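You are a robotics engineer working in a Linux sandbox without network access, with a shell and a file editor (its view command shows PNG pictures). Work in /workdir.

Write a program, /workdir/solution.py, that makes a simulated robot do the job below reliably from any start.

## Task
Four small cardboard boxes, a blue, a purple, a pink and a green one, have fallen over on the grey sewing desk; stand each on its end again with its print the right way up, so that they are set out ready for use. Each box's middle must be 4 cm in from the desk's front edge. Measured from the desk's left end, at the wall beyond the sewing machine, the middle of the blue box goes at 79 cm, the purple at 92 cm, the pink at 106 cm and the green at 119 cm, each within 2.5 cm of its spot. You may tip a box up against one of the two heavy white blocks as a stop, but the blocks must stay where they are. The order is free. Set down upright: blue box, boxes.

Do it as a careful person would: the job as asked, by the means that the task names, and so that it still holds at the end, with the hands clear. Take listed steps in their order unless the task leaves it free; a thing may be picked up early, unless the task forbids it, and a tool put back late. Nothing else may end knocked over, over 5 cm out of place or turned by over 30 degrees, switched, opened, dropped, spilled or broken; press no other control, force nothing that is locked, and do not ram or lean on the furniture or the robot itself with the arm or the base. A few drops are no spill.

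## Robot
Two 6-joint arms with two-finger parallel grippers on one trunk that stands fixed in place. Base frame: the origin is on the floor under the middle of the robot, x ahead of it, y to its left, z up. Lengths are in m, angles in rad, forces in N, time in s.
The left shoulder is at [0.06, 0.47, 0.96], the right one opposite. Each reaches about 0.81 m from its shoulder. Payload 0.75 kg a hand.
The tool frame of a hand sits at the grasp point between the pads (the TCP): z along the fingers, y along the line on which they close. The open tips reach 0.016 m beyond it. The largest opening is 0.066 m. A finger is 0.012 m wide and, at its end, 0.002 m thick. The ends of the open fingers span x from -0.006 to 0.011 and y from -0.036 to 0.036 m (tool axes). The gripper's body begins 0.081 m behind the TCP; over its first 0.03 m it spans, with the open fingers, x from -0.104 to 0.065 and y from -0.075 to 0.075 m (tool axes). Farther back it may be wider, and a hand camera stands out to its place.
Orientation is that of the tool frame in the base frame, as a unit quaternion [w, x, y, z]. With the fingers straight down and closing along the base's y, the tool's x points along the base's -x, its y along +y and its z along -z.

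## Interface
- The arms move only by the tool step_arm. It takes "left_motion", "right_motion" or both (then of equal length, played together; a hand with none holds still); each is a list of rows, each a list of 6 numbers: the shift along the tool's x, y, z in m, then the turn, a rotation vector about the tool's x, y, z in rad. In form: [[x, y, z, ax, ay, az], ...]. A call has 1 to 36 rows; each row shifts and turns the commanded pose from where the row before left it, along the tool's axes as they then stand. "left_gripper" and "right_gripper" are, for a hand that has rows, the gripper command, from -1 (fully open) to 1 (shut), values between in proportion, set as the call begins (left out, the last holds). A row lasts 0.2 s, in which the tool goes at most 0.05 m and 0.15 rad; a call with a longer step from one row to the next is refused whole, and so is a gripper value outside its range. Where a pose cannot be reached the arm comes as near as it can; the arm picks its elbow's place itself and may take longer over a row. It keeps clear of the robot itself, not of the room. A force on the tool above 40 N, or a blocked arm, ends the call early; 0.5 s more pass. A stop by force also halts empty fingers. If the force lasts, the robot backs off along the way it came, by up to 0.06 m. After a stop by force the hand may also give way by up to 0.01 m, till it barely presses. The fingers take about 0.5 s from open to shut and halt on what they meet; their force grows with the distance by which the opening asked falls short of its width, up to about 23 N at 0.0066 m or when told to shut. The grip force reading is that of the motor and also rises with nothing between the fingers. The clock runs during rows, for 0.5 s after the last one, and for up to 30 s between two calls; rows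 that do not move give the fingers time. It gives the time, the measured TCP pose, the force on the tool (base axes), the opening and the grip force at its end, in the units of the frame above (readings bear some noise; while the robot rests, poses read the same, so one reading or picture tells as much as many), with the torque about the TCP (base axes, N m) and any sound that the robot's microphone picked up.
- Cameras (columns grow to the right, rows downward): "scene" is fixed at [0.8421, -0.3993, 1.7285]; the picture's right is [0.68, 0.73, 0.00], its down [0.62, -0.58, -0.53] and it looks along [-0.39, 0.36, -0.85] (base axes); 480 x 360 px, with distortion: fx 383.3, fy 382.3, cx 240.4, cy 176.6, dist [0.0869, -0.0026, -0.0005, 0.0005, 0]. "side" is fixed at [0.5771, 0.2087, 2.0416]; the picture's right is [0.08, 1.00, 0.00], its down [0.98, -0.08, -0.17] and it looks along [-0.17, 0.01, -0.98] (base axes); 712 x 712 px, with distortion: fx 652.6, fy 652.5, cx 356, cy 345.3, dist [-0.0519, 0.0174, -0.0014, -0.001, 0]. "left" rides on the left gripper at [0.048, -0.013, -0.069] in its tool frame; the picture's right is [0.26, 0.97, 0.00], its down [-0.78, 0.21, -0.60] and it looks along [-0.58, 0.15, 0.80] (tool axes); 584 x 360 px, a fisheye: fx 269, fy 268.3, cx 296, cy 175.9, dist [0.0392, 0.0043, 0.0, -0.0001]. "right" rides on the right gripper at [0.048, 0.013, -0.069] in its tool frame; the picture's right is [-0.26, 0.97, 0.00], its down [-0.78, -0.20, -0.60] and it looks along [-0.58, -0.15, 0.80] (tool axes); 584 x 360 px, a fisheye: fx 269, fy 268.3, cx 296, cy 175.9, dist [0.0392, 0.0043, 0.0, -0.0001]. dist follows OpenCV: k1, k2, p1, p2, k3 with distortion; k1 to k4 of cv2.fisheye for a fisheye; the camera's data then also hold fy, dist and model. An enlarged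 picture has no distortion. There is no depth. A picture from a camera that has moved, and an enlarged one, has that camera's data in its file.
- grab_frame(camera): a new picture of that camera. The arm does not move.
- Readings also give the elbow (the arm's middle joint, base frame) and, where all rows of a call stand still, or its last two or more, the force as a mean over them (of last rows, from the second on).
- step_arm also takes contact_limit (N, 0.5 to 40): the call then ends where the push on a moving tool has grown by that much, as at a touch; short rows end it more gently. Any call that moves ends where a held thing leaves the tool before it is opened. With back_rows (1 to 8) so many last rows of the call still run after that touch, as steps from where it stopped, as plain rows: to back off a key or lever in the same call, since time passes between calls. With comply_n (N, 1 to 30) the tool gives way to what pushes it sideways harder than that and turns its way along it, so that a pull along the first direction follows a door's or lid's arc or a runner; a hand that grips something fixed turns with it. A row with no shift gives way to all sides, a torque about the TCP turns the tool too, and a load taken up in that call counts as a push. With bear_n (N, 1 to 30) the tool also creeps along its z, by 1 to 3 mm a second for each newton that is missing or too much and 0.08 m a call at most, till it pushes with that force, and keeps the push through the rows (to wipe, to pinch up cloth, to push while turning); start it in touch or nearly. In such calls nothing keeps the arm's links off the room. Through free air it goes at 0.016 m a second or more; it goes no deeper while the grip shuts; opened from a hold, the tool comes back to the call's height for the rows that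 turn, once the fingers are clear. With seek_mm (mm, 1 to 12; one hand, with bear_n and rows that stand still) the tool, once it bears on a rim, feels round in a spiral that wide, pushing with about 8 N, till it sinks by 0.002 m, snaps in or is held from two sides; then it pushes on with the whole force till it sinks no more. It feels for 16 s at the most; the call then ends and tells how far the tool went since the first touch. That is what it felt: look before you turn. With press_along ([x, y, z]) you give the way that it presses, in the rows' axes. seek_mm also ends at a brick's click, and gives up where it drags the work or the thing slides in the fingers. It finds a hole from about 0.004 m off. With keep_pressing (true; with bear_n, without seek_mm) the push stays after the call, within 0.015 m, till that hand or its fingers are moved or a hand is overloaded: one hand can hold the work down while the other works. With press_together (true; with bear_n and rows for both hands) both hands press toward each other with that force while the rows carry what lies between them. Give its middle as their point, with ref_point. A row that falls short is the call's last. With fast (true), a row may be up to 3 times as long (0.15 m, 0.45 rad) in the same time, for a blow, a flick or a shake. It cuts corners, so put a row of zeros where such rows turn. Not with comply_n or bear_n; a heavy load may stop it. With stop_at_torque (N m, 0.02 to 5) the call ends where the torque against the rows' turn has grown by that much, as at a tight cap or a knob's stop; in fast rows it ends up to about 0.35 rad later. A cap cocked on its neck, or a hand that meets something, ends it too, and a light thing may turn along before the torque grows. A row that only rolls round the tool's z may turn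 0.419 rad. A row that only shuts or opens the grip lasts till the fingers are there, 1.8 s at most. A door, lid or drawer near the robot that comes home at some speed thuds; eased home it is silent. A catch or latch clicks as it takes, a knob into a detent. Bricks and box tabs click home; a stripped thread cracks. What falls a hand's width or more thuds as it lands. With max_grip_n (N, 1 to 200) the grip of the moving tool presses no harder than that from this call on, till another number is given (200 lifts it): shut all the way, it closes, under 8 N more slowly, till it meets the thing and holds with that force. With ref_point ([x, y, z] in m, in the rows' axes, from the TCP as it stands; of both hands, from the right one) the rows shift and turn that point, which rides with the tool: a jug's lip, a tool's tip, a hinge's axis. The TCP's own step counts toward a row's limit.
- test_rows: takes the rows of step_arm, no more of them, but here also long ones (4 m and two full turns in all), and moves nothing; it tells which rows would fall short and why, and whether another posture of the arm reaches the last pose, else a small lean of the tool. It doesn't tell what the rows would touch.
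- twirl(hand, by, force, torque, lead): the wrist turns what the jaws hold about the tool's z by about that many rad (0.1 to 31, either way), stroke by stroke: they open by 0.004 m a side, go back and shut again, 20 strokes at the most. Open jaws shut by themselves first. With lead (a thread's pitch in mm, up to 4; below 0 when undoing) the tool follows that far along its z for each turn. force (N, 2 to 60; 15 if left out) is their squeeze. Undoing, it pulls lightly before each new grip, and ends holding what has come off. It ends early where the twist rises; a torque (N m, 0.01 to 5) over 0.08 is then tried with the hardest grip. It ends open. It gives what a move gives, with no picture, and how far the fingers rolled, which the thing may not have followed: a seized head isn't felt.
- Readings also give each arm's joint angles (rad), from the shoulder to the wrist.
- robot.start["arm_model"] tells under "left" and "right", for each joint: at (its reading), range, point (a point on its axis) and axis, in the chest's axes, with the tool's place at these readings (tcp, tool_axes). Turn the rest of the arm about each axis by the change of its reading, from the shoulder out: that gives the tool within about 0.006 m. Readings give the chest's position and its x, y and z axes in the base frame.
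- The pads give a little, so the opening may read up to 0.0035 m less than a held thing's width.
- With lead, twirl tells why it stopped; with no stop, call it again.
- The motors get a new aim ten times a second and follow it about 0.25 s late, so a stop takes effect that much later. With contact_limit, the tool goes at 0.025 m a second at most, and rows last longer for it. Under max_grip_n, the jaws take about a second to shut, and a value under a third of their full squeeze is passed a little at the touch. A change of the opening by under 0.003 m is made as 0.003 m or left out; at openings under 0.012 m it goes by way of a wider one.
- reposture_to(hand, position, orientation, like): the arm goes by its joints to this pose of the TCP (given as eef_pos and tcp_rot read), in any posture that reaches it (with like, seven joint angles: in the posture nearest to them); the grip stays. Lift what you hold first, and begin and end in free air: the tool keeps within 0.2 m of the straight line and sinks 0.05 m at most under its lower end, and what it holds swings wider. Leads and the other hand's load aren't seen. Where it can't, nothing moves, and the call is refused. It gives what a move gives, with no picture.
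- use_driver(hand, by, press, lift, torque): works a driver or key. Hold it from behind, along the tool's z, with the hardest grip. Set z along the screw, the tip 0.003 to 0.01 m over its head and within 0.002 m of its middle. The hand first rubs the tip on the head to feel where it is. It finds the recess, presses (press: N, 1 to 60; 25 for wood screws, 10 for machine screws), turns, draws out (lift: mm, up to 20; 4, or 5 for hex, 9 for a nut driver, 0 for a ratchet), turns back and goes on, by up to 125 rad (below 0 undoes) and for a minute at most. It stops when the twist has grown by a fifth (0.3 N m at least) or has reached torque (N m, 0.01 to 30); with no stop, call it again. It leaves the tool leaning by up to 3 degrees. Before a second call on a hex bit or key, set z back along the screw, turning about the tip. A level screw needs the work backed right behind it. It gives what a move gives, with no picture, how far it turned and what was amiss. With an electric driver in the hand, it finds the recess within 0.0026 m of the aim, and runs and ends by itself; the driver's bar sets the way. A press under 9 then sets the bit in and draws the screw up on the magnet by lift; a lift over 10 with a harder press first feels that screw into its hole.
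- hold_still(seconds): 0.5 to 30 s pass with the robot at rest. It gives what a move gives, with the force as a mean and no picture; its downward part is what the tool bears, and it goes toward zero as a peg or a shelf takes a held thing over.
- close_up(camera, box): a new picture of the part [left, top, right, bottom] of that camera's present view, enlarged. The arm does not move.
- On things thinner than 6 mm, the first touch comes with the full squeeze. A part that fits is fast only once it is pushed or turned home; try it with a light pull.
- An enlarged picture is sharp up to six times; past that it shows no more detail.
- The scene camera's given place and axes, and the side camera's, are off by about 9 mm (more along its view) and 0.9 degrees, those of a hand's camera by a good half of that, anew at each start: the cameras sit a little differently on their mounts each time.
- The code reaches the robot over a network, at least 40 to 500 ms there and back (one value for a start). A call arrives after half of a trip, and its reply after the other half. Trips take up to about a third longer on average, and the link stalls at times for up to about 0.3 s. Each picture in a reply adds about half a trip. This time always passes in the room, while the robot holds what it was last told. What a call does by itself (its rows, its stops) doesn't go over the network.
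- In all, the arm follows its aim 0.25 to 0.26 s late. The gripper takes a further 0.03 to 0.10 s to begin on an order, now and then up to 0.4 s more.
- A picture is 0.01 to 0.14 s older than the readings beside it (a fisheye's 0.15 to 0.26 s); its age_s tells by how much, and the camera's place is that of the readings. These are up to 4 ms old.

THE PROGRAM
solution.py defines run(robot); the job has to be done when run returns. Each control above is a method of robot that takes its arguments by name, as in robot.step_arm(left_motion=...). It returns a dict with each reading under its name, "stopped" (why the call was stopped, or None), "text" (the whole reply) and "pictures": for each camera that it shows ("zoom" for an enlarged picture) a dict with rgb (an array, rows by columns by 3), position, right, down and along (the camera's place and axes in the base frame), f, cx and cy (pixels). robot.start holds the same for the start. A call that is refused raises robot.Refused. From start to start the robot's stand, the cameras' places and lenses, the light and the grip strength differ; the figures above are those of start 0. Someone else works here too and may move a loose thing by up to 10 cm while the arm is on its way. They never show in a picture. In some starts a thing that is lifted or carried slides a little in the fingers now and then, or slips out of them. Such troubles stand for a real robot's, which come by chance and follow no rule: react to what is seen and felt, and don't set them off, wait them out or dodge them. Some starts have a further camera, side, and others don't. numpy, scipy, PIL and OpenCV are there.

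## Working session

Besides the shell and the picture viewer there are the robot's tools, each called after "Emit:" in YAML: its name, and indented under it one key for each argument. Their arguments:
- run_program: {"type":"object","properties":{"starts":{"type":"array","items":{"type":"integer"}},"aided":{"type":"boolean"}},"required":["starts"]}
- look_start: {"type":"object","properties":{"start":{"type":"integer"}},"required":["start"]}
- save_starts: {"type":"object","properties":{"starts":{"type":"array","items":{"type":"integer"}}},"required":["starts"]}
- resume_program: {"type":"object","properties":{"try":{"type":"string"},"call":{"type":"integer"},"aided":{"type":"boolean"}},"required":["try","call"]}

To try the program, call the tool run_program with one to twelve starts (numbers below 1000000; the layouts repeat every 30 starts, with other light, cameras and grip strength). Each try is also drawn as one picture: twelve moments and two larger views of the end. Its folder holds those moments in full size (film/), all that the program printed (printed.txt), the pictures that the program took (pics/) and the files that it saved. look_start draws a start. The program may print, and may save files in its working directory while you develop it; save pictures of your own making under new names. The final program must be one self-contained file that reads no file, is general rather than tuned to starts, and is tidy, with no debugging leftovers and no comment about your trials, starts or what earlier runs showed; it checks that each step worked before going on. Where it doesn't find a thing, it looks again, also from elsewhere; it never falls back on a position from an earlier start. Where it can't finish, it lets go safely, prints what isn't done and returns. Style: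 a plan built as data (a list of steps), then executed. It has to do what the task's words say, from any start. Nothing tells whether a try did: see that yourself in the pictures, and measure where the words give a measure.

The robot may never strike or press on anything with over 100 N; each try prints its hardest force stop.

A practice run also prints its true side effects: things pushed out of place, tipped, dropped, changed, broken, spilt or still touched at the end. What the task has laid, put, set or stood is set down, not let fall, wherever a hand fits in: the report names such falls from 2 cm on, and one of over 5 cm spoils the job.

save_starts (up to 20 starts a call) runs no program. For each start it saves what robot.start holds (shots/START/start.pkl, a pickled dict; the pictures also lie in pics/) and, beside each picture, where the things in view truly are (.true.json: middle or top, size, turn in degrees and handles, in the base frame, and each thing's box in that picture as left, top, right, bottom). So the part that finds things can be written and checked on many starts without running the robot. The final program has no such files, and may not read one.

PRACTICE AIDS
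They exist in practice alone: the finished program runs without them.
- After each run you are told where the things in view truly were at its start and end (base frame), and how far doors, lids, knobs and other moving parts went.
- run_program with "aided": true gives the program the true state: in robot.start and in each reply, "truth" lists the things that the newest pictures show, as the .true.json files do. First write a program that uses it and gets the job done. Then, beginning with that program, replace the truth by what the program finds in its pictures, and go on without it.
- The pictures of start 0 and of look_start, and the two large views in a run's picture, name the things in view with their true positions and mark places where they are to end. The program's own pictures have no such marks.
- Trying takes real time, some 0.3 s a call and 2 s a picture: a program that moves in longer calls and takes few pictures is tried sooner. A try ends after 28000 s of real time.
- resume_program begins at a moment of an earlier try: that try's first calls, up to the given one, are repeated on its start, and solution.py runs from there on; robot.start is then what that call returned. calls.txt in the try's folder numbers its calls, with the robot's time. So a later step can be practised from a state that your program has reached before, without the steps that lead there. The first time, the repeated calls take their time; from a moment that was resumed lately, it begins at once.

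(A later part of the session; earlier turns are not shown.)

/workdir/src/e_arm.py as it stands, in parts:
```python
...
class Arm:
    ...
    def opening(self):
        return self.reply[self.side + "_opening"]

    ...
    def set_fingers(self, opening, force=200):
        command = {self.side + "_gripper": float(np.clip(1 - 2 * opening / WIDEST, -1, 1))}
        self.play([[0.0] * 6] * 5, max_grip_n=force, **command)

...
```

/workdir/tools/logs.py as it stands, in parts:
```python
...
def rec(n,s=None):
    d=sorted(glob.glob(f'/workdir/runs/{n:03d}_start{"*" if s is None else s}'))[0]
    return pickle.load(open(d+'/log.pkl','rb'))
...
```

```bash
cd /workdir && cat src/h_plan.py src/i_job.py
```

```text
# ---------------------------------------------------------------- planning a move
# A box's state is (x, y, heading, tilt, lift): tilt 0 is upright, lift is the gap under it.

ENTRY_OPENING, PICK_OPENING, HELD_OPENING, RELEASE_OPENING = 0.050, 0.039, 0.032, 0.054
# How deep a grip reaches past a box's edges, each with its cost: a deeper one holds better.
GRIP_DEPTHS = {0.014: 0.6, 0.019: 0.25, 0.024: 0.0}
CARRY_LIFT = 0.015
HOVER = 0.05
ROBOT_TABLE = (frame((-0.1, 0.0, 0.4)), np.array([0.3, 0.7, 0.435]))


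def posed(states, level):
    x, y, heading, tilt, lift = np.moveaxis(states, -1, 0)
    poses = np.tile(np.eye(4), np.shape(x) + (1, 1))
    poses[..., :3, :3] = about(2, heading) @ about(1, tilt)
    poses[..., :3, 3] = np.stack([x, y, level + lift + np.abs(poses[..., 2, :3]) @ BOX_HALF], axis=-1)
    return poses


def state_of(box):
    """The state of a box that stands on an end or lies on a narrow face."""
    return np.array([*box[:2, 3], np.arctan2(-box[0, 1], box[1, 1]),
                     np.arctan2(-box[2, 0], box[2, 2]), 0.0])


def grip_from(slant, spin, depth):
    """The tool's pose in a box's frame, for fingers on its wide faces and a hand at this slant."""
    axes = about(1, slant + np.pi) @ about(2, spin)
    reach = BOX_HALF - depth * np.array([0.95, 0, 1.15])
    return frame(np.clip(-0.15 * axes[:, 2], -reach, reach), axes)


def backed_off(tools, distance=HOVER):
    """Tool poses moved halfway between straight up and back along the fingers."""
    tools = np.array(tools)
    tools[..., :3, 3] += distance * unit(UP - tools[..., :3, 2] + 1e-9)
    return tools


def gaps(poses, parts, obstacles):
    """For each pose, the least gap between the convex parts that ride on it and the obstacles."""
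    least, low, high = np.inf, parts.min(axis=1), parts.max(axis=1)
    for body, half in obstacles:
        local = inverse(body) @ poses
        turn, shift = local[..., :3, :3], local[..., None, :3, 3]
        ends = np.einsum("...ij,pkj->k...pi", turn, parts, optimize=True) + shift
        middle, size = -shift @ turn, (half @ np.abs(turn))[..., None, :]
        apart = np.max([ends.min(axis=0) - half, -half - ends.max(axis=0),
                        low - middle - size, middle - size - high], axis=(0, -1))
        least = np.minimum(least, apart.min(axis=-1))
    return least


def risk(gap):
    """A cost that grows steeply as a gap shrinks: 1 at a touch, prohibitive beyond."""
    return np.exp(-np.maximum(gap, 0) / 0.007) + 4000 * np.maximum(-gap, 0)


@dataclass
class Move:
    """One box's move: by which arm, held how, through which states."""
    cost: float
    arm: Arm
    grip: np.ndarray
    route: np.ndarray
    holding: bool = False


class Planner:
    """Finds grips and routes among obstacles on the desk."""
    most_cost = 8.0

    def __init__(self, things, level, edge):
        self.things, self.level, self.edge = things, level, edge
        self.obstacles = things + [ROBOT_TABLE, (frame((edge + 1, 0, level - 0.5)), np.array([1, 2, 0.5]))]
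        self.random = np.random.default_rng(0)

    def hand_gaps(self, arm, tools, opening):
        return np.minimum(gaps(tools, hand_parts(opening), self.obstacles), 0.06 * arm.linkage.slack(tools))

    def box_gaps(self, boxes):
        to_edge = boxes[..., 0, 3] - np.abs(boxes[..., 0, :3]) @ BOX_HALF - self.edge
        return np.minimum(gaps(boxes, corners(np.eye(4))[None], self.things), to_edge)

    def access(self, arm, tools, opening):
        """The cost of coming to these tool poses, or leaving them, with open fingers."""
        way = np.array([backed_off(tools, distance) for distance in (0, HOVER / 2, HOVER)])
        return risk(self.hand_gaps(arm, way, opening).min(axis=0))

    def route(self, arm, grip, start, end):
        """The best way between two states through two others, by sampling round the best so far."""
        first, last = (np.append(state[:4], max(state[4], CARRY_LIFT)) for state in (start, end))
        best, spread = np.linspace(first, last, 4), np.array([0.04, 0.04, 0.5, 0.5, 0.02])
        for scale in (1, 1, 0.6, 0.4, 0.2):
            routes = np.tile(best, (40, 1, 1))
            routes[1:, 1:3] += scale * spread * self.random.normal(size=(39, 2, 5))
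            routes[..., 4] = np.maximum(routes[..., 4], CARRY_LIFT)
            routes[..., 3] = np.clip(routes[..., 3], *sorted([start[3], end[3]]))
            boxes = posed(np.concatenate(np.linspace(routes[:, :-1], routes[:, 1:], 8, axis=2).swapaxes(0, 1),
                                         axis=1), self.level)
            risks = risk(np.minimum(self.hand_gaps(arm, boxes @ grip, HELD_OPENING), self.box_gaps(boxes)))
            lengths = np.linalg.norm(np.diff(routes, axis=1) * (1, 1, 0.08, 0.08, 1), axis=2).sum(axis=1)
            costs = 3 * risks.mean(axis=1) + risks.max(axis=1) + lengths + 10 * routes[..., 4].max(axis=1)
            best = routes[np.argmin(costs)]
        return Move(costs.min(), arm, grip, np.array([start, *best, end]))

    def grips(self, arm, start):
        """The grips by which this arm can take a box, and their costs."""
        kinds = list(product(np.radians(np.arange(-180, 180, 10)), (0, np.pi), GRIP_DEPTHS))
        grips = np.array([grip_from(*kind) for kind in kinds])
        tools = posed(start, self.level) @ grips
        costs = (self.access(arm, tools, PICK_OPENING) + [GRIP_DEPTHS[depth] for *_, depth in kinds]
                 + np.where(tools[:, 2, 2] < -0.25, (1 + tools[:, 2, 2]) ** 2, np.inf))
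        return grips[costs < self.most_cost], costs[costs < self.most_cost]

    def best_move(self, holds, start, ends, dislikes):
        """The best move from a state to one of several, each with a cost of its own; or None.

        holds gives for each arm the grips that it may use and their costs.
        """
        ends, options, best = np.array(ends, float), [], None
        ends[:, 2:4] = start[2:4] + (ends[:, 2:4] - start[2:4] + np.pi) % (2 * np.pi) - np.pi
        for end, dislike in zip(ends, dislikes + risk(self.box_gaps(posed(ends, self.level)))):
            for arm, (grips, costs) in holds.items():
                tools = posed(end, self.level) @ grips
                usable = (arm.linkage.slack(tools) > 0) & (tools[:, 2, 2] < 0) & (dislike < self.most_cost)
                costs = (costs[usable] + dislike + self.access(arm, tools[usable], RELEASE_OPENING)
                         + (1 + tools[usable, 2, 2]) ** 2)
                options += [(cost, arm, grip, end) for cost, grip in zip(costs, grips[usable])]
        for cost, arm, grip, end in sorted(options, key=lambda option: option[0])[:16]:
            limit = best.cost if best else self.most_cost
            if cost + 0.7 < limit:
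                move = self.route(arm, grip, start, end)
                move.cost += cost
                best = move if move.cost < limit else best
        return best

# ---------------------------------------------------------------- looking and measuring

WELL_SEEN = 0.6
TRAVEL_HEIGHT = 0.19
# Distance, lean and outward heading of a hand for a look at the boxes.
LOOKS = [(0.27, 20, 0), (0.22, 40, 0), (0.27, 25, -45), (0.22, -40, 90)]
# Distance from the wall, height and heading of the left hand for a look at the desk's end.
END_LOOKS = [(0.30, 0.25, 90), (0.22, 0.15, 80), (0.19, 0.15, 40), (0.15, 0.15, 0)]


class Workplace:
    """The arms and cameras, and what they have found on the desk."""

    def __init__(self, robot):
        self.arms = [Arm(robot, side) for side in ("left", "right")]
        self.cameras = [FixedCamera(robot, name) for name in ("side", "scene")
                        if name in robot.start["pictures"]]
        self.level, self.boxes, self.blocks = USUAL_DESK_HEIGHT, {}, []
        self.front = self.slant = self.left_end = None

    def things(self, but=None):
        return bodies_of(self.boxes, but) + [(block, BLOCK_HALF) for block in self.blocks]

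    def places(self):
        return np.array([pose[:3, 3] for pose, _ in self.things()])

    def missing(self):
        return [colour for colour in FROM_LEFT_END if colour not in self.boxes]

    def spot(self, colour):
        y = self.left_end - FROM_LEFT_END[colour]
        return np.array([self.front + self.slant * y + FROM_FRONT_EDGE, y])

    def travel(self, arm, pose):
        arm.travel(pose, self.level + TRAVEL_HEIGHT)

    def look_from(self, arm, pose):
        self.travel(arm, pose)
        return arm.look()

    def park(self):
        for arm in self.arms:
            pose = frame((0.17, 0.22 * arm.outward, 1.05), hand_axes(0, -60 * arm.outward))
            if np.linalg.norm(arm.aim[:3, 3] - pose[:3, 3]) > 0.02:
                self.travel(arm, pose)

    def close_ups(self, middle, half):
        views = [camera.look(corners(frame(middle), np.array(half)), self.arms) for camera in self.cameras]
        return [view for view in views if view]

    def views_of_things(self):
        low, high = self.places().min(axis=0), self.places().max(axis=0)
        return self.close_ups((low + high) / 2, (high - low) / 2 + (0.15, 0.12, 0))

    def seek(self, views, look_closer=None):
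        """Search these views for the missing boxes."""
        for colour in self.missing():
            for spot in likely_spots(views, colour, self.level)[:4]:
                closer = look_closer(spot, (0.1, 0.1, 0.03)) if look_closer else views
                score, box = search(closer, colour, spot, self.level, self.things())
                if score > WELL_SEEN:
                    self.boxes[colour] = box
                    break

    def seek_from_room(self):
        low, high = WORK_AREA
        if self.missing():
            self.seek(self.close_ups([*(low + high) / 2, self.level], [*(high - low) / 2, 0]), self.close_ups)

    def seek_by_hand(self):
        for arm in self.arms:
            for y, lean, heading in ((0.1, 20, 0), (0.25, 20, -45), (0.05, -30, 90)):
                if self.missing():
                    target = np.array([WORK_AREA[0, 0] + 0.2, y * arm.outward, self.level])
                    self.seek([self.look_from(arm, arm.viewpoint(target, 0.33, lean, heading * arm.outward))])
            self.park()

    def survey(self):
        """With the arms parked, confirm the known boxes, search for the others, and find the blocks."""
        self.park()
        views = self.views_of_things() if self.things() else []
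        for colour, box in list(self.boxes.items()):
            score, self.boxes[colour] = best_of(views, colour, [box], self.things(colour), trust=0.04)
            if score < WELL_SEEN + 0.1:
                del self.boxes[colour]
        self.seek_from_room()
        self.seek_by_hand()
        blocks = find_blocks(views, self.level, self.boxes, self.places()) if views else []
        if len(blocks) >= len(self.blocks):
            self.blocks = blocks

    def find_boxes(self):
        """A first map of the boxes, from whichever of the room's cameras sees more of them."""
        cameras, maps = self.cameras, []
        for camera in cameras:
            self.cameras, self.boxes = [camera], {}
            self.seek_from_room()
            maps.append(self.boxes)
            if not self.missing():
                break
        self.cameras, self.boxes = cameras, max(maps, key=len)
        if len(self.boxes) < 2:
            self.seek_by_hand()
        if len(self.boxes) < 2:
            raise Trouble("the boxes are not to be seen")

    def calibrate(self):
        """Bring cameras and arms to agree, by looking at the boxes from several sides."""
        borders = []

        def take_in(view, limit):
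            for shift in [(0, 0, 0), (0.03, 0, 0), (-0.03, 0, 0), (0, 0.03, 0), (0, -0.03, 0)]:
                view.place()
                view.pose = nudged(view.believed, shift)
                met = register(view, self.boxes, limit)
                if len(met) >= 2:
                    borders.extend(met)
                    self.boxes, rise = calibrate(borders, self.boxes)
                    self.level += rise
                    return True
            return False

        self.cameras = [view.source for view in self.views_of_things() if take_in(view, 0.06)]
        for arm in self.arms:
            good = 0
            for distance, lean, heading in LOOKS:
                target = self.places().mean(axis=0) + (0, 0.06 * arm.outward, 0.015)
                view = self.look_from(arm, arm.viewpoint(target, distance, lean, heading * arm.outward))
                good += take_in(view, 0.08 if good else 0.25)
                arm.aim = arm.pose
            self.park()
            if good < 2:
                raise Trouble(f"the {arm.side} hand's camera does not find the boxes")

    def measure_front_edge(self):
        middle, arm = np.array([WORK_AREA[0, 0] + 0.07, 0.0, self.level]), self.arms[0]
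        from_above = frame(middle + (0.08, 0.1, 0.28), hand_axes(-20, 90))
        for look in (lambda: self.close_ups(middle, (0.12, 0.3, 0)), lambda: [self.look_from(arm, from_above)]):
            lines = [desk_border(view, FLOOR_HUE, middle, np.array([-1.0, 0, 0]), 0.13, 0.3)
                     for view in look() if view.eye[0] > WORK_AREA[0, 0]]
            lines = [line for line in lines if line[0] > 0.015]
            if lines:
                _, out, slant = np.mean(lines, axis=0)
                self.front, self.slant = middle[0] - out, -slant
                return
        raise Trouble("the desk's front edge is not to be seen")

    def measure_left_end(self):
        """Find the wall from afar, then measure from nearer and lower."""
        arm, x = self.arms[0], self.front + 0.07

        def seen_from(y, height, heading, about_at, reach):
            view = self.look_from(arm, frame((x, y, self.level + height), hand_axes(5, heading)))
            clear, out, _ = desk_border(view, WALL_HUE, np.array([x + 0.01, about_at, self.level]),
                                        np.array([0, 1.0, 0]), reach, 0.06)
            return about_at + out if clear > 0.006 else None

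        beside = arm.linkage.shoulder[1]
        rough = (seen_from(beside, 0.28, 90, beside + 0.5, 0.35)
                 or seen_from(beside + 0.05, 0.36, 70, beside + 0.5, 0.35))
        ends = [seen_from(min(rough - distance, beside + 0.43), height, heading, rough, 0.08)
                for distance, height, heading in END_LOOKS] if rough else []
        if not any(ends):
            raise Trouble("the desk's left end is not to be seen")
        self.left_end = np.median([end for end in ends if end])
```

```bash
cd /workdir && cat src/j_work.py tools/trace.py tools/rec.py tools/brief.py
```

```text
# ---------------------------------------------------------------- moving the boxes

GRIP_FORCE = 14
PLACED_WITHIN, GOOD_ENOUGH = 0.01, 0.018
HEADINGS = np.radians(np.arange(-180, 180, 15))


class Worker(Workplace):
    """Stands the boxes on their spots. While one is being moved, self.move tells how."""
    move = None

    def is_placed(self, colour, within):
        box = self.boxes.get(colour)
        return (box is not None and lie_of(box) == "upright"
                and np.linalg.norm(box[:2, 3] - self.spot(colour)) < within)

    def planner(self, colour):
        return Planner(self.things(colour), self.level, self.front)

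    def on_spot(self, colour):
        """The states in which a box is done, and their costs: facing the front is best."""
        return [(*self.spot(colour), heading, 0, 0) for heading in HEADINGS], np.abs(np.cos(HEADINGS))

    def aside(self, colour, near):
        """States in the roomiest places nearby, from which a box is easily taken again."""
        places = lattice((self.front + 0.11, near[1] - 0.15), (self.front + 0.22, near[1] + 0.16), 0.03)
        places = places.reshape(-1, 2)
        lying = posed(np.array([(*place, 0, -np.pi / 2, 0) for place in places]), self.level)
        room = np.minimum(self.planner(colour).box_gaps(lying), 0.05)
        costs = 20 * (0.05 - room) + 3 * np.linalg.norm(places - near[:2], axis=1) + 2 * np.abs(places[:, 1])
        kinds = list(product(np.argsort(costs)[:5], HEADINGS[::2], (0, -np.pi / 2, np.pi / 2)))
        return ([(*places[index], heading, tilt, 0) for index, heading, tilt in kinds],
                np.array([costs[index] + 1 + np.cos(heading) * np.sin(tilt) for index, heading, tilt in kinds]))

    def choose_move(self, colour):
        """Plan a move to the box's spot or, if the spot is free but out of reach, to a better place."""
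        planner, start = self.planner(colour), state_of(self.boxes[colour])
        holds = {arm: planner.grips(arm, start) for arm in self.arms}
        ends, dislikes = self.on_spot(colour)
        self.move = planner.best_move(holds, start, ends, dislikes)
        if not self.move and planner.box_gaps(posed(np.array(ends), self.level)).max() > 0.005:
            self.move = planner.best_move(holds, start, *self.aside(colour, start))
        if not self.move:
            raise Stuck(f"there is no way to move the {colour} box")

    def confirm(self, colour):
        """Look at the box from the hand, and give the tool's pose for the planned grip."""
        view, known = self.move.arm.look(), self.boxes[colour]
        score, box = best_of([view], colour, [known], self.things(colour), trust=0.1)
        if score < WELL_SEEN - 0.05 or box[:3, 2] @ known[:3, 2] < 0.9:
            del self.boxes[colour]
            raise Trouble(f"the {colour} box is not as it was")
        self.boxes[colour] = box
        return view.believed @ inverse(view.pose) @ box @ self.move.grip

    def reach_for(self, colour):
        """Bring the open fingers round the box, narrowing them on the way to spare its neighbours."""
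        arm = self.move.arm
        arm.set_fingers(ENTRY_OPENING)
        self.travel(arm, backed_off(self.boxes[colour] @ self.move.grip, 2 * HOVER))
        arm.settle(backed_off(self.confirm(colour), HOVER + 0.005), 0.003)
        tool = self.confirm(colour)
        depth = (BOX_HALF - np.abs(self.move.grip[:3, 3]))[[0, 2]].min()
        arm.settle(backed_off(tool, depth + 0.02))
        arm.move(backed_off(tool, depth), step=0.006)
        arm.set_fingers(PICK_OPENING)
        arm.settle(tool, 0.003, step=0.006)

    def grip(self, colour):
        self.move.arm.set_fingers(0, GRIP_FORCE)
        self.move.holding = True
        self.check_hold(colour)

    def check_hold(self, colour):
        """See how the box sits in the fingers, and tell whether it has slid."""
        move, arm = self.move, self.move.arm
        if abs(arm.opening - HELD_OPENING) > 0.005:
            raise Trouble(f"the {colour} box is not in the fingers")
        before, self.boxes[colour] = move.grip, arm.pose @ inverse(move.grip)
        room_views = self.close_ups(self.boxes[colour][:3, 3], (0.09, 0.09, 0.03))
        score, grip, box = fit_held(arm.look(empty=False), room_views, colour, before, self.things(colour))
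        if score > WELL_SEEN:
            move.grip, self.boxes[colour] = grip, box
        shift, turn = difference(move.grip, before)
        return np.linalg.norm(shift) > 0.006 or np.linalg.norm(turn) > 0.12

    def plan_onward(self, colour, ends, dislikes):
        """Plan afresh from where the held box is now; tell whether a way was found."""
        move, box = self.move, self.boxes[colour]
        start = state_of(box)
        start[4] = max(box[2, 3] - half_height(box) - self.level, 0)
        onward = self.planner(colour).best_move({move.arm: (move.grip[None], np.zeros(1))}, start, ends, dislikes)
        if onward:
            move.route = onward.route
        return bool(onward)

    def carry(self, colour):
        """Follow the route to just over its end; if the box slides in the fingers, plan afresh."""
        move = self.move
        while len(move.route) > 2:
            start, end = move.route[:2]
            count = int(np.abs(end - start)[2:4].max() / 0.085) + 2
            move.arm.move(*posed(np.linspace(start, end, count)[1:], self.level) @ move.grip)
            move.route = move.route[1:]
            if self.check_hold(colour):
                self.plan_onward(colour, move.route[-1:], np.zeros(1))

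    def set_down(self, colour):
        """Correct by what the cameras see till the box hangs just over its place, and lower it."""
        arm, goal = self.move.arm, posed(self.move.route[-1], self.level)
        for attempt in range(3):
            seen_grip = inverse(self.boxes[colour]) @ arm.pose
            shift, turn = difference(self.boxes[colour], goal)
            if attempt and np.linalg.norm(shift[:2]) < 0.004 and np.linalg.norm(turn[:2]) < 0.05:
                break
            arm.settle(nudged(goal, 0.01 * UP) @ seen_grip, step=0.008)
            self.check_hold(colour)
        arm.move(nudged(goal, -0.003 * UP) @ inverse(self.boxes[colour]) @ arm.pose, step=0.004, learn=0)
        self.boxes[colour] = goal

    def release(self, colour):
        arm = self.move.arm
        arm.set_fingers(RELEASE_OPENING)
        self.move.holding = False
        arm.move(backed_off(arm.aim), step=0.01)

    def let_go(self, colour):
        """After trouble: put down what is still held, and take the hand straight up."""
        arm = self.move.arm
        if self.move.holding and abs(arm.opening - HELD_OPENING) < 0.005:
            try:
                self.check_hold(colour)
                if not self.plan_onward(colour, *self.aside(colour, self.boxes[colour][:3, 3])):
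                    raise Trouble(f"there is no better place for the {colour} box")
                self.carry(colour)
                self.set_down(colour)
            except Trouble:
                box = arm.pose @ inverse(self.move.grip)
                with suppress(Trouble):
                    arm.move(nudged(arm.pose, (self.level + half_height(box) - box[2, 3]) * UP),
                             step=0.004, learn=0)
        if self.move.holding:
            self.boxes.pop(colour, None)
            if arm.opening > 0.01:
                arm.set_fingers(RELEASE_OPENING)
        arm.move(nudged(arm.aim, HOVER * UP), step=0.008, learn=0)

    def stand(self, colour, within):
        """Get one box onto its spot, by as many moves as that takes."""
        steps = [self.choose_move, self.reach_for, self.grip, self.carry, self.set_down, self.release]
        for _ in range(5):
            if self.is_placed(colour, within):
                return
            if colour not in self.boxes:
                raise Stuck(f"the {colour} box is not to be seen")
            self.move = None
            try:
                for step in steps:
                    step(colour)
            except Trouble as trouble:
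                print(f"{trouble}; looking again")
                self.let_go(colour)
            self.survey()


def run(robot):
    worker, order = Worker(robot), ("blue", "purple", "green", "pink")
    preparation = [worker.park, worker.find_boxes, worker.calibrate, worker.measure_front_edge,
                   worker.measure_left_end, worker.survey]
    work = [partial(worker.stand, colour, within)
            for within in (PLACED_WITHIN, GOOD_ENOUGH, GOOD_ENOUGH) for colour in order]
    for step in preparation:
        step()
    for step in work:
        try:
            step()
        except Stuck as stuck:
            print(stuck)
    left = [colour for colour in order if not worker.is_placed(colour, GOOD_ENOUGH)]
    print("not done: " + ", ".join(left) if left else "all four boxes stand on their spots")

# ---- dev tracing
_real_run=run
def _true_box(r,colour,near=None):
    c=[t for t in (r.truth or []) if t.get('size')==[0.07,0.032,0.105] and 'centre' in t]
    if near is None or not c: return ''
    t=min(c,key=lambda t:np.linalg.norm(np.array(t['centre'])-near[:3,3]))
    return f"err {np.round((near[:3,3]-t['centre'])*1000,1)} yaw {t['yaw']} tilt {t['tilt']}"
def run(robot):
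    r=Rec(robot); G=globals(); W=[]
    def wrap(owner,name,after):
        f=getattr(owner,name) if owner else G[name]
        def g(*a,**k):
            if owner is Worker and name not in('confirm','check_hold'): r.tag=name+' '+' '.join(x for x in a if isinstance(x,str)); W[:]=[a[0]]
            t0=_time.process_time()
            try: out=f(*a,**k)
            except (Trouble,Stuck) as e: r.note('TROUBLE in',name,e); raise
            txt=after(out,*a,**k)
            if txt is not None: r.note(name,txt,f'cpu {_time.process_time()-t0:.1f}')
            return out
        setattr(owner,name,g) if owner else G.__setitem__(name,g)
    st=lambda b:f'{lie_of(b)} {np.round(b[:2,3],3)} {np.degrees(state_of(b)[2]):.0f}' if b is not None else None
    boxes=lambda o,w,*a,**k:''.join(f'\n      {c} {st(b)} {_true_box(r,c,b)}' for c,b in w.boxes.items())
    wrap(Worker,'survey',boxes); wrap(Worker,'calibrate',lambda o,w:f'level {w.level:.4f} cams {[c.name for c in w.cameras]} '+' '.join(str(np.degrees(a.offsets).round(1)) for a in w.arms)+boxes(o,w))
    wrap(None,'find_blocks',lambda o,*a:[b[:2,3] for b in o])
    wrap(Worker,'measure_front_edge',lambda o,w:f'{w.front:.4f} {w.slant:.3f}'); wrap(Worker,'measure_left_end',lambda o,w:f'{w.left_end:.4f}')
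    wrap(Worker,'confirm',lambda o,w,c:f'{c} {_true_box(r,c,w.boxes[c])}')
    for n in _TRACED:
        if hasattr(Worker,n): wrap(Worker,n,lambda o,*a,**k:'')
    wrap(None,'register',lambda o,v,*a:f'{getattr(v.source,"side",None) or v.source.name} {[b.colour for b in o]}')
    wrap(None,'search',lambda o,v,c,spot,*a:f'{c} at {spot} {o[0]:.2f} {st(o[1])}')
    wrap(None,'best_of',lambda o,v,c,g,*a,**k:f'{c} {o[0]:.2f} {r.tag}' if len(g)==1 else None)
    wrap(None,'desk_border',lambda o,*a:np.array(o))
    def gs(o,v,rv,c,g,*a):
        d=difference(o[1],g); a=v.source; e=difference(o[2],a.pose@inverse(o[1]))
        return f'{c} {o[0]:.2f} moved {np.round(d[0]*1000,1)} {np.degrees(d[1][1]):.1f} open {a.opening} F {a.reply[a.side+"_grasp_force"]} {_true_box(r,c,o[2])} mine {np.degrees(np.arccos(o[2][2,2])):.0f} hand {np.round(e[0]*1000,1)} low {(o[2][2,3]-half_height(o[2])-W[0].level)*1000:.0f}'
    wrap(None,'fit_held',gs); wrap(None,'likeliest_grip',lambda o,*a:'')
    def bm(m,p,*a,**k):
        if not m: return 'None'
        T=posed(m.route,p.level)@m.grip; lean=lambda t:np.degrees(np.arccos(-t[2,2]))*np.sign(-t[2,0])
        return f'{m.cost:.2f} {m.arm.side} lean {lean(T[0]):.0f}->{lean(T[-1]):.0f}/{(BOX_HALF-abs(m.grip[:3,3]))[0]*1000:.0f} to {m.route[-1]} lift {m.route[:,4].max():.3f}'
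    wrap(Planner,'best_move',bm)
    wrap(Arm,'move',lambda m,a,*p,**k:f'{a.side} {a.aim[:3,3]} miss {np.round(m[0]*1000,1)} {np.round(np.degrees(m[1]),1)} F {a.reply[a.side+"_ft_force"]}' if _MOVES else None)
    try: _real_run(r)
    except Exception: print(_tb.format_exc()[-700:]); r.note(_tb.format_exc())
    if W: r.note('final',*[f'{c} {lie_of(b)} {_true_box(r,c,b)[:0]}' for c,b in W[0].boxes.items()],'|',[(t['centre'],t['tilt']) for t in (r.truth or []) if t.get('size')==[0.07,0.032,0.105]])
    r.note('end; cpu',_time.process_time()); r.save()
_MOVES=True
_TRACED=('reach_for','grip','carry','set_down','release','let_go','stand','choose_move','find_boxes')

# ---- dev recorder
import pickle as _pk, time as _time, traceback as _tb
class Rec:
    def __init__(s, robot):
        s._r=robot; s.start=robot.start; s.Refused=robot.Refused; s.log=[]; s.tag=''; s.notes=open('notes.txt','w'); s.truth=robot.start.get('truth')
    def note(s,*a):
        with np.printoptions(precision=3,suppress=True,linewidth=200): print(f'[{len(s.log)}]',*a,file=s.notes,flush=True)
    def __getattr__(s,name):
        f=getattr(s._r,name)
        def call(**k):
            rep=f(**k); s.log.append((s.tag,name,k,rep)); s.truth=rep.get('truth',s.truth); return rep
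        return call
    def save(s): _pk.dump((s.start,s.log),open('log.pkl','wb'))
def desk_of(truth):
    d=[t for t in truth if t['name']=='desk front'][0]['top']; return d[0]-0.13,d[1]+0.81
def start_boxes(ex,ey):
    L=LIES['on its side'][0]
    return {c:resting(ex+x,ey-y,spun(np.radians(a),L),0.72) for c,x,y,a in(('blue',0.197,0.864,2),('purple',0.2,0.92,0),('pink',0.2,1.06,0),('green',0.199,1.12,0))}
def start_blocks(ex,ey): return [(resting(ex+0.3,ey-y,np.eye(3),0.72,BLOCK_HALF),BLOCK_HALF) for y in(0.89,1.09)]
def zoom_at(r,cam,p,half):
    v=View(r.start['pictures'][cam]); u=v.project(np.array(p,float)); h=half/v.pixel_size(np.array(p))
    return r.close_up(camera=cam,box=[int(max(0,u[0]-h)),int(max(0,u[1]-h)),int(min(v.size[0],u[0]+h)),int(min(v.size[1],u[1]+h))])
import sys,re,glob,numpy as np
n=int(sys.argv[1]); only=sys.argv[2:]
num=lambda s:np.array([float(x) for x in re.findall(r'-?\d+\.?\d*',s)])
for d in sorted(glob.glob(f'/workdir/runs/{n:03d}_start*'),key=lambda d:int(d.split('start')[1])):
    s=int(d.split('start')[1])
    if only and str(s) not in only: continue
    L=open(d+'/notes.txt').read().split('\n'); ex,ey=[(0.34,1.04),(0.29,1.04),(0.29,0.99)][s%3]; out=[]; err=None; head=''; plans=''; borders=[]
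    for i,l in enumerate(L):
        w=l.split()
        if len(w)<2: continue
        if w[1]=='calibrate':
            err=np.mean([num(re.search(r'err \[(.*?)\]',x).group(1)) for x in L[i+1:i+5] if 'err' in x] or [[np.nan]*3],axis=0); head+=f'map {err.round(0)} lv {(float(w[3])-0.72)*1000:.0f} '
        if w[1]=='measure_front_edge': head+=f'edge {(float(w[2])-ex)*1000:.0f} '
        if w[1]=='measure_left_end': head+=f'end {(float(w[2])-ey)*1000:.0f} '+str(np.round((np.array(borders[-4:])[:,1]+0.97+borders[-5][1]-ey)*1000-err[1]).astype(int))+f' {min(b[0] for b in borders[-5:]):.3f} '
        if w[1]=='best_move': plans+=' '+(w[2]+w[3][0]+w[5] if len(w)>5 and w[2]!='None' else 'None')
        if w[1]=='fit_held':
            m=num(re.search(r'moved (.*?) open',l).group(1))
            if float(w[3])<0.75 or np.abs(m[:3]).max()>4 or abs(m[3])>5: out.append(l)
        if w[1]=='desk_border': borders.append(num(l.split('desk_border')[1])[:2])
        if w[1]=='final':
            P=[num(x) for x in re.findall(r'\(\[(.*?)\)',l)]; G=[(ex+0.04,ey-y) for y in(0.79,0.92,1.06,1.19)]
            head+='off '+' '.join((lambda p:f'{np.linalg.norm(p[:2]-g)*1000:.0f}'+('' if p[3]<3 else f'(tilt {p[3]:.0f})'))(min(P,key=lambda p:np.linalg.norm(p[:2]-g))) for g in G if P)+' '
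        if w[1]=='best_of' and float(w[3])<(0.66 if 'reach' in l else 0.78): out.append(l)
        if w[1]=='register' and l.count("'")<5: out.append(l)
        if 'TROUBLE' in l or 'Error' in l: out.append(l)
    print(s,head,'|',plans)
    for l in out[:int(14 if not only else 99)]: print('     ',re.sub(r' cpu.*','',l)[:150])
```

```bash
cd /workdir && grep -n -E "fit_held|TROUBLE|grip " runs/010_start3/notes.txt | cut -c1-200 | head -40; echo; grep -E "fit_held" runs/010_start9/notes.txt | cut -c1-200 | head -40; cat runs/010_start3/printed.txt | head; ls runs/010_start3
```

```text
71:[59] likeliest_grip  cpu 0.4
72:[59] fit_held blue 0.75 moved [1.4 0.  0.4] -0.7 open 0.0287 F 33.1 err [-4.7 -2.4 -1.2] yaw 127.0 tilt 90 mine 90 hand [-3.4 -1.4  0.3] low -1 cpu 0.6
73:[59] grip  cpu 0.7
75:[63] likeliest_grip  cpu 0.4
76:[63] fit_held blue 0.79 moved [ 0.8  0.  -0.3] 0.5 open 0.0287 F 32.9 err [-4.7 -2.5 -1.4] yaw -138.0 tilt 90 mine 90 hand [-3.6 -1.2  0.9] low 13 cpu 0.7
78:[67] fit_held blue 0.87 moved [-0.2  0.   2.8] -2.4 open 0.0287 F 32.5 err [-5.3  0.9 -4. ] yaw 18.0 tilt 67 mine 66 hand [-4.1  1.2  0.3] low 10 cpu 0.1
80:[71] fit_held blue 0.89 moved [-0.1  0.   1.1] 0.0 open 0.0287 F 33.0 err [-5.   3.1 -5.9] yaw 54.0 tilt 51 mine 50 hand [-2.8  0.9 -0.1] low 14 cpu 0.1
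82:[75] likeliest_grip  cpu 0.4
83:[75] fit_held blue 0.83 moved [ 0.2  0.  -0.4] -0.4 open 0.0287 F 33.2 err [-4.9 -0.7 -1.3] yaw 90.0 tilt 1 mine 1 hand [0.4 1.7 2.2] low 19 cpu 0.7
86:[79] likeliest_grip  cpu 0.4
87:[79] fit_held blue 0.79 moved [-0.1  0.   0.5] 0.1 open 0.0287 F 33.5 err [-4.4 -0.9 -1.4] yaw 90.0 tilt 0 mine 0 hand [0.2 1.4 2.8] low 9 cpu 0.7
116:[95] TROUBLE in grip the purple box is not in the fingers
142:[114] TROUBLE in grip the purple box is not in the fingers
168:[133] TROUBLE in grip the purple box is not in the fingers
194:[152] TROUBLE in grip the purple box is not in the fingers
220:[171] TROUBLE in grip the purple box is not in the fingers
248:[194] likeliest_grip  cpu 0.4
249:[194] fit_held green 0.66 moved [2.3 0.  3.1] -0.1 open 0.0277 F 33.4 err [-5.8  0.   1.4] yaw -113.0 tilt 90 mine 90 hand [-4.4 -1.1  3.3] low 1 cpu 0.7
250:[194] grip  cpu 0.8
252:[198] likeliest_grip  cpu 0.4
253:[198] fit_held green 0.82 moved [14.2  0.  -3. ] -0.5 open 0.0281 F 32.2 err [-4.7 -0.3  2.5] yaw 35.0 tilt 90 mine 90 hand [-6.9 -1.5  1.2] low 2 cpu 0.7
257:[202] likeliest_grip  cpu 0.4
258:[202] fit_held green 0.82 moved [ 1.8  0.  -0.3] -0.1 open 0.0276 F 33.2 err [-5.1 -0.   2.3] yaw 26.0 tilt 90 mine 89 hand [-6.7 -1.7  3.5] low 16 cpu 0.7
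260:[206] fit_held green 0.90 moved [1.1 0.  2.4] -3.3 open 0.0276 F 32.8 err [-7.5 -2.9 -8.2] yaw -57.0 tilt 41 mine 41 hand [-3.4  1.   0.6] low 12 cpu 0.1
262:[210] fit_held green 0.86 moved [3.3 0.  2.7] 3.0 open 0.0276 F 33.2 err [-7.1 -2.9 -9.4] yaw -62.0 tilt 34 mine 34 hand [-1.9 -0.5  0.6] low 11 cpu 0.1
264:[214] likeliest_grip  cpu 0.4
265:[214] fit_held green 0.77 moved [-0.6  0.   0.5] 0.4 open 0.0276 F 33.4 err [-6.  -0.6 -9.4] yaw -90.0 tilt 1 mine 1 hand [ 2.1 -4.2  2.1] low 16 cpu 0.6
270:[220] likeliest_grip  cpu 0.4
271:[220] fit_held green 0.77 moved [-0.1  0.  -0.4] 0.0 open 0.0276 F 33.5 err [-5.9 -1.1 -8.4] yaw -90.0 tilt 2 mine 0 hand [ 2.1 -4.   2.5] low 10 cpu 0.6
300:[239] likeliest_grip  cpu 0.4
301:[239] fit_held pink 0.85 moved [-1.4  0.   4.4] -0.9 open 0.0277 F 32.9 err [-4.9 -0.6  2.5] yaw 96.0 tilt 90 mine 89 hand [-4.7 -2.6  0.5] low 2 cpu 0.7
302:[239] grip  cpu 0.8
304:[243] likeliest_grip  cpu 0.4
305:[243] fit_held pink 0.83 moved [-0.5  0.   0.6] 0.4 open 0.0277 F 32.8 err [-5.  -0.3  2.5] yaw 167.0 tilt 91 mine 90 hand [-5.7 -2.4 -0.9] low 15 cpu 0.7
307:[247] likeliest_grip  cpu 0.4
308:[247] fit_held pink 0.83 moved [ 0.4  0.  -0.2] -1.1 open 0.0277 F 33.2 err [-4.7 -0.3  1.9] yaw -12.0 tilt 64 mine 63 hand [-4.7 -0.4  3.2] low 17 cpu 0.7
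310:[251] fit_held pink 0.91 moved [0. 0. 1.] 0.7 open 0.0277 F 32.7 err [-6.7 -1.  -5.4] yaw -51.0 tilt 25 mine 24 hand [-4.   1.1  0.3] low 14 cpu 0.1
312:[255] fit_held pink 0.88 moved [-0.8  0.   0.3] 0.3 open 0.0277 F 33.1 err [-7.2 -0.7 -7.2] yaw -89.0 tilt 1 mine 0 hand [-1.2  0.8  1.1] low 16 cpu 0.1
315:[259] fit_held pink 0.87 moved [-0.1  0.  -0.1] 0.1 open 0.0277 F 32.6 err [-7.3 -0.5 -6.8] yaw -89.0 tilt 1 mine 0 hand [-0.7  0.8  1.3] low 9 cpu 0.1
345:[275] TROUBLE in grip the purple box is not in the fingers

[60] fit_held blue 0.88 moved [1.2 0.  0.3] -0.4 open 0.0304 F 20.9 err [ 3.4  3.  -3.6] yaw -92.0 tilt 90 mine 89 hand [-2.8 -0.7 -0.3] low -2 cpu 0.1
[64] fit_held blue 0.87 moved [ 0.2  0.  -0. ] 0.2 open 0.0304 F 20.9 err [ 3.6  2.6 -3.8] yaw -173.0 tilt 90 mine 90 hand [-3.1 -0.5  0.1] low 12 cpu 0.1
[68] fit_held blue 0.90 moved [0.2 0.  0.5] 0.1 open 0.0304 F 21.0 err [ 2.3  3.9 -5.8] yaw 37.0 tilt 51 mine 51 hand [-2.7  0.2 -0.8] low 13 cpu 0.2
[72] fit_held blue 0.90 moved [-0.4  0.  -0.1] 0.0 open 0.0304 F 20.8 err [ 2.7  3.4 -5. ] yaw 70.0 tilt 29 mine 29 hand [-0.5 -0.9  0.4] low 15 cpu 0.2
[76] fit_held blue 0.87 moved [-0.2  0.   0.1] 0.2 open 0.0304 F 21.2 err [ 3.8  2.7 -4.6] yaw 89.0 tilt 1 mine 1 hand [-0.5  0.1  0.8] low 18 cpu 0.1
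[80] fit_held blue 0.87 moved [-0.   0.   0.1] 0.0 open 0.0304 F 21.2 err [ 3.9  2.3 -5.1] yaw 90.0 tilt 0 mine 0 hand [-0.2 -0.2  0.4] low 10 cpu 0.1
[99] fit_held purple 0.87 moved [1.1 0.  0.2] -0.3 open 0.0307 F 20.5 err [ 3.5  3.2 -2.6] yaw 108.0 tilt 90 mine 90 hand [-4.  -2.  -0.9] low -1 cpu 0.2
[103] fit_held purple 0.93 moved [-0.3  0.  -1. ] 0.1 open 0.0307 F 21.3 err [ 3.6  3.5 -3.1] yaw -135.0 tilt 90 mine 90 hand [-3.1 -2.1 -1.3] low 11 cpu 0.2
[107] fit_held purple 0.94 moved [-0.2  0.  -0.4] 0.0 open 0.0307 F 20.9 err [ 3.6  3.2 -3.6] yaw 20.0 tilt 41 mine 40 hand [-1.7 -1.6  0.9] low 15 cpu 0.2
[111] fit_held purple 0.93 moved [-0.1  0.   0.1] 0.6 open 0.0307 F 20.8 err [ 2.9  5.2 -5.7] yaw 59.0 tilt 20 mine 21 hand [-0.6 -0.8 -0.2] low 14 cpu 0.1
[115] fit_held purple 0.94 moved [-0.  0.  0.] -0.2 open 0.0307 F 20.4 err [ 3.7  4.2 -5.7] yaw 90.0 tilt 1 mine 1 hand [ 0.9 -1.  -0.4] low 13 cpu 0.1
[120] fit_held purple 0.94 moved [-0.1  0.   0. ] -0.1 open 0.0304 F 21.4 err [ 3.   3.9 -5.9] yaw 89.0 tilt 1 mine 0 hand [ 0.6 -1.4 -1. ] low 10 cpu 0.1
[139] fit_held green 0.87 moved [ 0.7  0.  -0. ] -0.1 open 0.0304 F 20.8 err [ 3.4  4.6 -3.3] yaw -129.0 tilt 90 mine 90 hand [-3.7  1.4 -1.6] low -2 cpu 0.2
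[143] fit_held green 0.83 moved [ 0.1  0.  -0.1] 0.1 open 0.0304 F 21.4 err [ 3.9  4.3 -4.1] yaw 35.0 tilt 90 mine 90 hand [-3.8  1.1 -1.2] low 15 cpu 0.7
[147] fit_held green 0.93 moved [0.  0.  0.7] -0.3 open 0.0304 F 21.2 err [ 3.5  3.5 -3.8] yaw -42.0 tilt 45 mine 44 hand [-1.4  1.5  0.3] low 14 cpu 0.1
[151] fit_held green 0.93 moved [-0.4  0.   0.1] 0.3 open 0.0304 F 21.2 err [ 4.5  3.5 -3.3] yaw -62.0 tilt 33 mine 33 hand [0.  1.5 1.8] low 17 cpu 0.1
[155] fit_held green 0.89 moved [0.  0.  0.6] -0.1 open 0.0304 F 20.8 err [ 4.1  3.8 -3.7] yaw -90.0 tilt 1 mine 1 hand [-0.6  0.5  1. ] low 15 cpu 0.1
[159] fit_held green 0.89 moved [-0.   0.   0.1] -0.0 open 0.0304 F 21.1 err [ 4.5  4.1 -3.6] yaw -90.0 tilt 0 mine 0 hand [-0.4  0.8  0.7] low 10 cpu 0.1
[178] fit_held pink 0.94 moved [0.1 0.  1.1] -0.1 open 0.0304 F 20.6 err [ 3.9  3.4 -2.8] yaw 84.0 tilt 90 mine 90 hand [-3.5  0.9 -1.6] low -1 cpu 0.2
[182] fit_held pink 0.94 moved [ 0.1  0.  -0.1] -0.1 open 0.0304 F 20.6 err [ 4.1  4.  -3.3] yaw 67.0 tilt 90 mine 90 hand [-3.5  0.6 -1.6] low 15 cpu 0.1
[186] fit_held pink 0.93 moved [-0.   0.  -0.2] -0.0 open 0.0304 F 20.6 err [ 4.   4.  -3.6] yaw 7.0 tilt 64 mine 63 hand [-2.6  0.5  0.4] low 16 cpu 0.1
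[190] fit_held pink 0.93 moved [-0.2  0.   0.5] -0.6 open 0.0304 F 21.3 err [ 3.3  3.4 -4.6] yaw -56.0 tilt 21 mine 20 hand [ 0.2  1.5 -0.5] low 14 cpu 0.1
[194] fit_held pink 0.93 moved [-0.1  0.  -0.2] 0.2 open 0.0304 F 21.0 err [ 3.6  3.4 -4.7] yaw -90.0 tilt 1 mine 1 hand [1.4 1.6 0.9] low 15 cpu 0.1
[198] fit_held pink 0.94 moved [-0.1  0.   0.1] 0.0 open 0.0304 F 21.2 err [ 3.6  3.7 -3.9] yaw -90.0 tilt 0 mine 0 hand [1.3 1.6 0.2] low 10 cpu 0.1
the purple box is not in the fingers; looking again
the purple box is not in the fingers; looking again
the purple box is not in the fingers; looking again
the purple box is not in the fingers; looking again
the purple box is not in the fingers; looking again
the purple box is not in the fingers; looking again
the purple box is not in the fingers; looking again
the purple box is not in the fingers; looking again
the purple box is not in the fingers; looking again
the purple box is not in the fingers; looking again
calls.txt
film
film.png
log.pkl
notes.txt
pics
printed.txt
solution.py
```

```bash
cd /workdir && sed -n 1,120p runs/010_start3/calls.txt | cut -c1-200 | sed -n 60,100p; cat tools/logs.py tools/dev.py tools/mont.py
```

```text
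60 131.4 s step_arm
61 131.4 s close_up
62 131.6 s close_up
63 131.7 s grab_frame
64 135.2 s step_arm
65 135.3 s close_up
66 135.4 s close_up
67 135.6 s grab_frame
68 138.2 s step_arm
69 138.3 s close_up
70 138.5 s close_up
71 138.6 s grab_frame
72 144.0 s step_arm
73 144.0 s close_up
74 144.2 s close_up
75 144.3 s grab_frame
76 146.1 s step_arm
77 146.1 s close_up
78 146.3 s close_up
79 146.4 s grab_frame
80 148.7 s step_arm
81 150.9 s step_arm
82 152.7 s step_arm
83 160.1 s step_arm
84 160.2 s close_up
85 160.3 s close_up
86 163.4 s step_arm
87 169.8 s step_arm
88 169.9 s grab_frame
89 171.5 s step_arm
90 171.5 s grab_frame
91 172.7 s step_arm
92 174.2 s step_arm
93 176.0 s step_arm
94 177.6 s step_arm
95 179.4 s step_arm
96 181.1 s step_arm
97 183.3 s step_arm
98 189.7 s step_arm
99 189.8 s close_up
100 189.9 s close_up
import pickle, glob, numpy as np, cv2
def run(n):
    d=sorted(glob.glob(f'/workdir/runs/{n:03d}_*'))[0]
    return pickle.load(open(d+'/log.pkl','rb'))
def pics(log,pre):
    out=[]
    for tag,rep,cmd in log:
        if tag.startswith(pre) and rep.get('pictures'):
            out.append((list(rep['pictures'].values())[0],rep))
    return out
def run_s(n,s):
    return pickle.load(open(f'/workdir/runs/{n:03d}_start{s}/log.pkl','rb'))
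def rec(n,s=None):
    d=sorted(glob.glob(f'/workdir/runs/{n:03d}_start{"*" if s is None else s}'))[0]
    return pickle.load(open(d+'/log.pkl','rb'))
def shots(log):
    return [(i,tag,name,list(rep['pictures'].values())[0]) for i,(tag,name,k,rep) in enumerate(log) if rep.get('pictures')]
def label(p,text):
    im=np.ascontiguousarray(p['rgb'][:,:,::-1]); cv2.putText(im,text,(5,20),0,0.6,(0,255,255),2); return im
import glob, sys, types, pickle, json, time
sys.path.insert(0,'/workdir/tools')
import numpy as np, cv2
from mont import mont
from logs import *
np.set_printoptions(precision=3,suppress=True,linewidth=200)
def source(): return '\n'.join(open(f).read() for f in sorted(glob.glob('/workdir/src/*.py')))
S=types.ModuleType('S'); sys.modules['S']=S; open('/tmp/S.py','w').write(source()); exec(compile(source(),'/tmp/S.py','exec'),S.__dict__)
def desk_of(truth):
    d=[t for t in truth if t['name']=='desk front'][0]['top']; return d[0]-0.13,d[1]+0.81
def start_boxes(ex,ey):
    L=S.LIES['on its side'][0]
    return {c:S.resting(ex+x,ey-y,S.spun(np.radians(a),L),0.72) for c,x,y,a in(('blue',0.197,0.864,2),('purple',0.2,0.92,0),('pink',0.2,1.06,0),('green',0.199,1.12,0))}
def start_blocks(ex,ey): return [(S.resting(ex+0.3,ey-y,np.eye(3),0.72,S.BLOCK_HALF),S.BLOCK_HALF) for y in(0.89,1.09)]
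def overlay(view,boxes,k=2,fixed=()):
    im=cv2.resize(np.clip(view.rgb[:,:,::-1],0,255).astype(np.uint8),None,fx=k,fy=k)
    for c,b in boxes.items():
        pts,n,f,_=S.find_borders(view,c,b,S.bodies_of(boxes,c)+list(fixed),2)
        P=S.apply(b,S.outline(c)[0]); vis=view.cover(S.unit(P-view.eye),[(b,S.BOX_HALF*0.998)])>np.linalg.norm(P-view.eye,axis=1)
        for u in view.project(P[vis]): cv2.circle(im,tuple(np.int32(np.clip((u+.5)*k,-99,9999))),1,(0,0,255),-1)
        for u in view.project(S.apply(b,pts)): cv2.circle(im,tuple(np.int32((u+.5)*k)),1,(0,255,255),-1)
    return im
class Fake:
    def __init__(s,start): s.start=start; s.next=None
    def grab_frame(s,camera): return s.next
def hand_views(n,s,tags=('view',)):
    st,log=rec(n,s); f=Fake(st); A={h:S.Arm(f,h) for h in('left','right')}; out=[]
    for tag,name,k,rep in log:
        if 'left_eef_pos' in rep:
            for a in A.values(): a.reply=rep
        if name=='grab_frame' and k['camera'] in A and tag in tags:
            f.next=rep; out.append((A[k['camera']],A[k['camera']].look(),tag))
    return st,log,A,out
import sys, cv2, numpy as np
def mont(ims,cols,out,h=None):
    if h: ims=[cv2.resize(i,(int(i.shape[1]*h/i.shape[0]),h),interpolation=cv2.INTER_AREA if h<i.shape[0] else cv2.INTER_LINEAR) for i in ims]
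    H=max(i.shape[0] for i in ims); W=max(i.shape[1] for i in ims)
    rows=(len(ims)+cols-1)//cols
    m=np.zeros((rows*H,cols*W,3),np.uint8)
    for k,i in enumerate(ims):
        r,c=divmod(k,cols); m[r*H:r*H+i.shape[0],c*W:c*W+i.shape[1]]=i
    cv2.imwrite(out,m)
if __name__=='__main__':
    out,cols,h=sys.argv[1],int(sys.argv[2]),int(sys.argv[3])
    mont([cv2.imread(f) for f in sys.argv[4:]],cols,out,h or None)
```

```bash
cd /workdir && cat > /tmp/a.py <<'E'
import sys; sys.path.insert(0,'tools')
from logs import *
st,log=rec(10,3)
for i in list(range(54,58))+list(range(90,98))+list(range(110,115)):
    tag,name,k,rep=log[i]
    if name=='step_arm': print(i,tag,{a:b for a,b in k.items() if 'motion' not in a},rep['left_opening'],rep['left_grasp_force'],rep.get('sound'),rep['text'][-200:].replace('\n',' ') if i==94 else '')
print(log[94][3].keys())
import collections
for s in range(1,11):
    st,log=rec(9,s)
    print(s,[(rep[h+'_opening'],rep[h+'_grasp_force']) for tag,name,k,rep in log for h in('left','right') if k.get(h+'_gripper')==1.0])
E
python3 /tmp/a.py
```

```text
54 reach_for blue {} 0.039 0.0 None 
55 grip blue {'max_grip_n': 200, 'left_gripper': 1.0} 0.0287 33.1 None 
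90 reach_for purple {} 0.0496 0.0 None 
91 reach_for purple {} 0.0496 0.1 None 
92 reach_for purple {'max_grip_n': 200, 'left_gripper': -0.18181818181818166} 0.0386 0.0 None 
93 reach_for purple {} 0.0386 0.1 None 
94 grip purple {'max_grip_n': 200, 'left_gripper': 1.0} 0.0255 32.8 None 0.048, -0.4979, 1.2638] left joints allow a turn about the tool's z of: [5.411, -0.524] chest position: [0.0001, 0.0, 0.96] chest axes: [[1.0, 0.0, 0.0], [0.0, 1.0, 0.0], [0.0, 0.0, 1.0]] heard: crack
95 let_go purple {'max_grip_n': 200, 'left_gripper': -0.6363636363636362} 0.0543 0.0 None 
96 let_go purple {} 0.0543 0.0 None 
97 survey  {} 0.0543 0.0 None 
110 reach_for purple {} 0.0503 0.2 None 
111 reach_for purple {'max_grip_n': 200, 'left_gripper': -0.18181818181818166} 0.0393 0.0 None 
112 reach_for purple {} 0.0393 0.0 None 
113 grip purple {'max_grip_n': 200, 'left_gripper': 1.0} 0.0253 32.6 None 
114 let_go purple {'max_grip_n': 200, 'left_gripper': -0.6363636363636362} 0.0543 0.0 None 
dict_keys(['stopped', 'text', 'clock', 'left_eef_pos', 'left_tcp_rot', 'left_ft_force', 'left_mean force', 'left_wrist_torque', 'left_opening', 'left_grasp_force', 'left_joint angles', 'left_elbow', 'right_eef_pos', 'right_tcp_rot', 'right_ft_force', 'right_mean force', 'right_wrist_torque', 'right_opening', 'right_grasp_force', 'right_joint angles', 'right_elbow', "left joints allow a turn about the tool's z of", 'chest position', 'chest axes', 'heard', 'truth', 'pictures'])
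1 [(0.0312, 8.3), (0.0312, 8.3), (0.0312, 8.1), (0.0312, 7.9)]
2 [(0.0313, 8.9), (0.0313, 8.5), (0.0313, 9.2), (0.0313, 7.9)]
3 [(0.0315, 5.1), (0.0312, 8.4), (0.0315, 4.6), (0.0312, 8.3)]
4 [(0.0313, 7.3), (0.0312, 7.6), (0.0312, 7.6), (0.0312, 7.6)]
5 [(0.0316, 4.5), (0.0316, 6.4), (0.0316, 4.9), (0.0312, 8.5)]
6 [(0.0312, 8.4), (0.0312, 8.6), (0.0315, 5.2), (0.0312, 8.6)]
7 [(0.0312, 8.6), (0.0312, 8.3), (0.0313, 7.9), (0.0312, 8.4)]
8 [(0.0312, 8.5), (0.0312, 8.7), (0.0312, 8.1), (0.0312, 8.3)]
9 [(0.0313, 8.0), (0.0313, 6.7), (0.0313, 7.3), (0.0313, 7.1)]
10 [(0.0311, 8.4), (0.0311, 8.6), (0.0311, 8.2), (0.0311, 7.4)]
```

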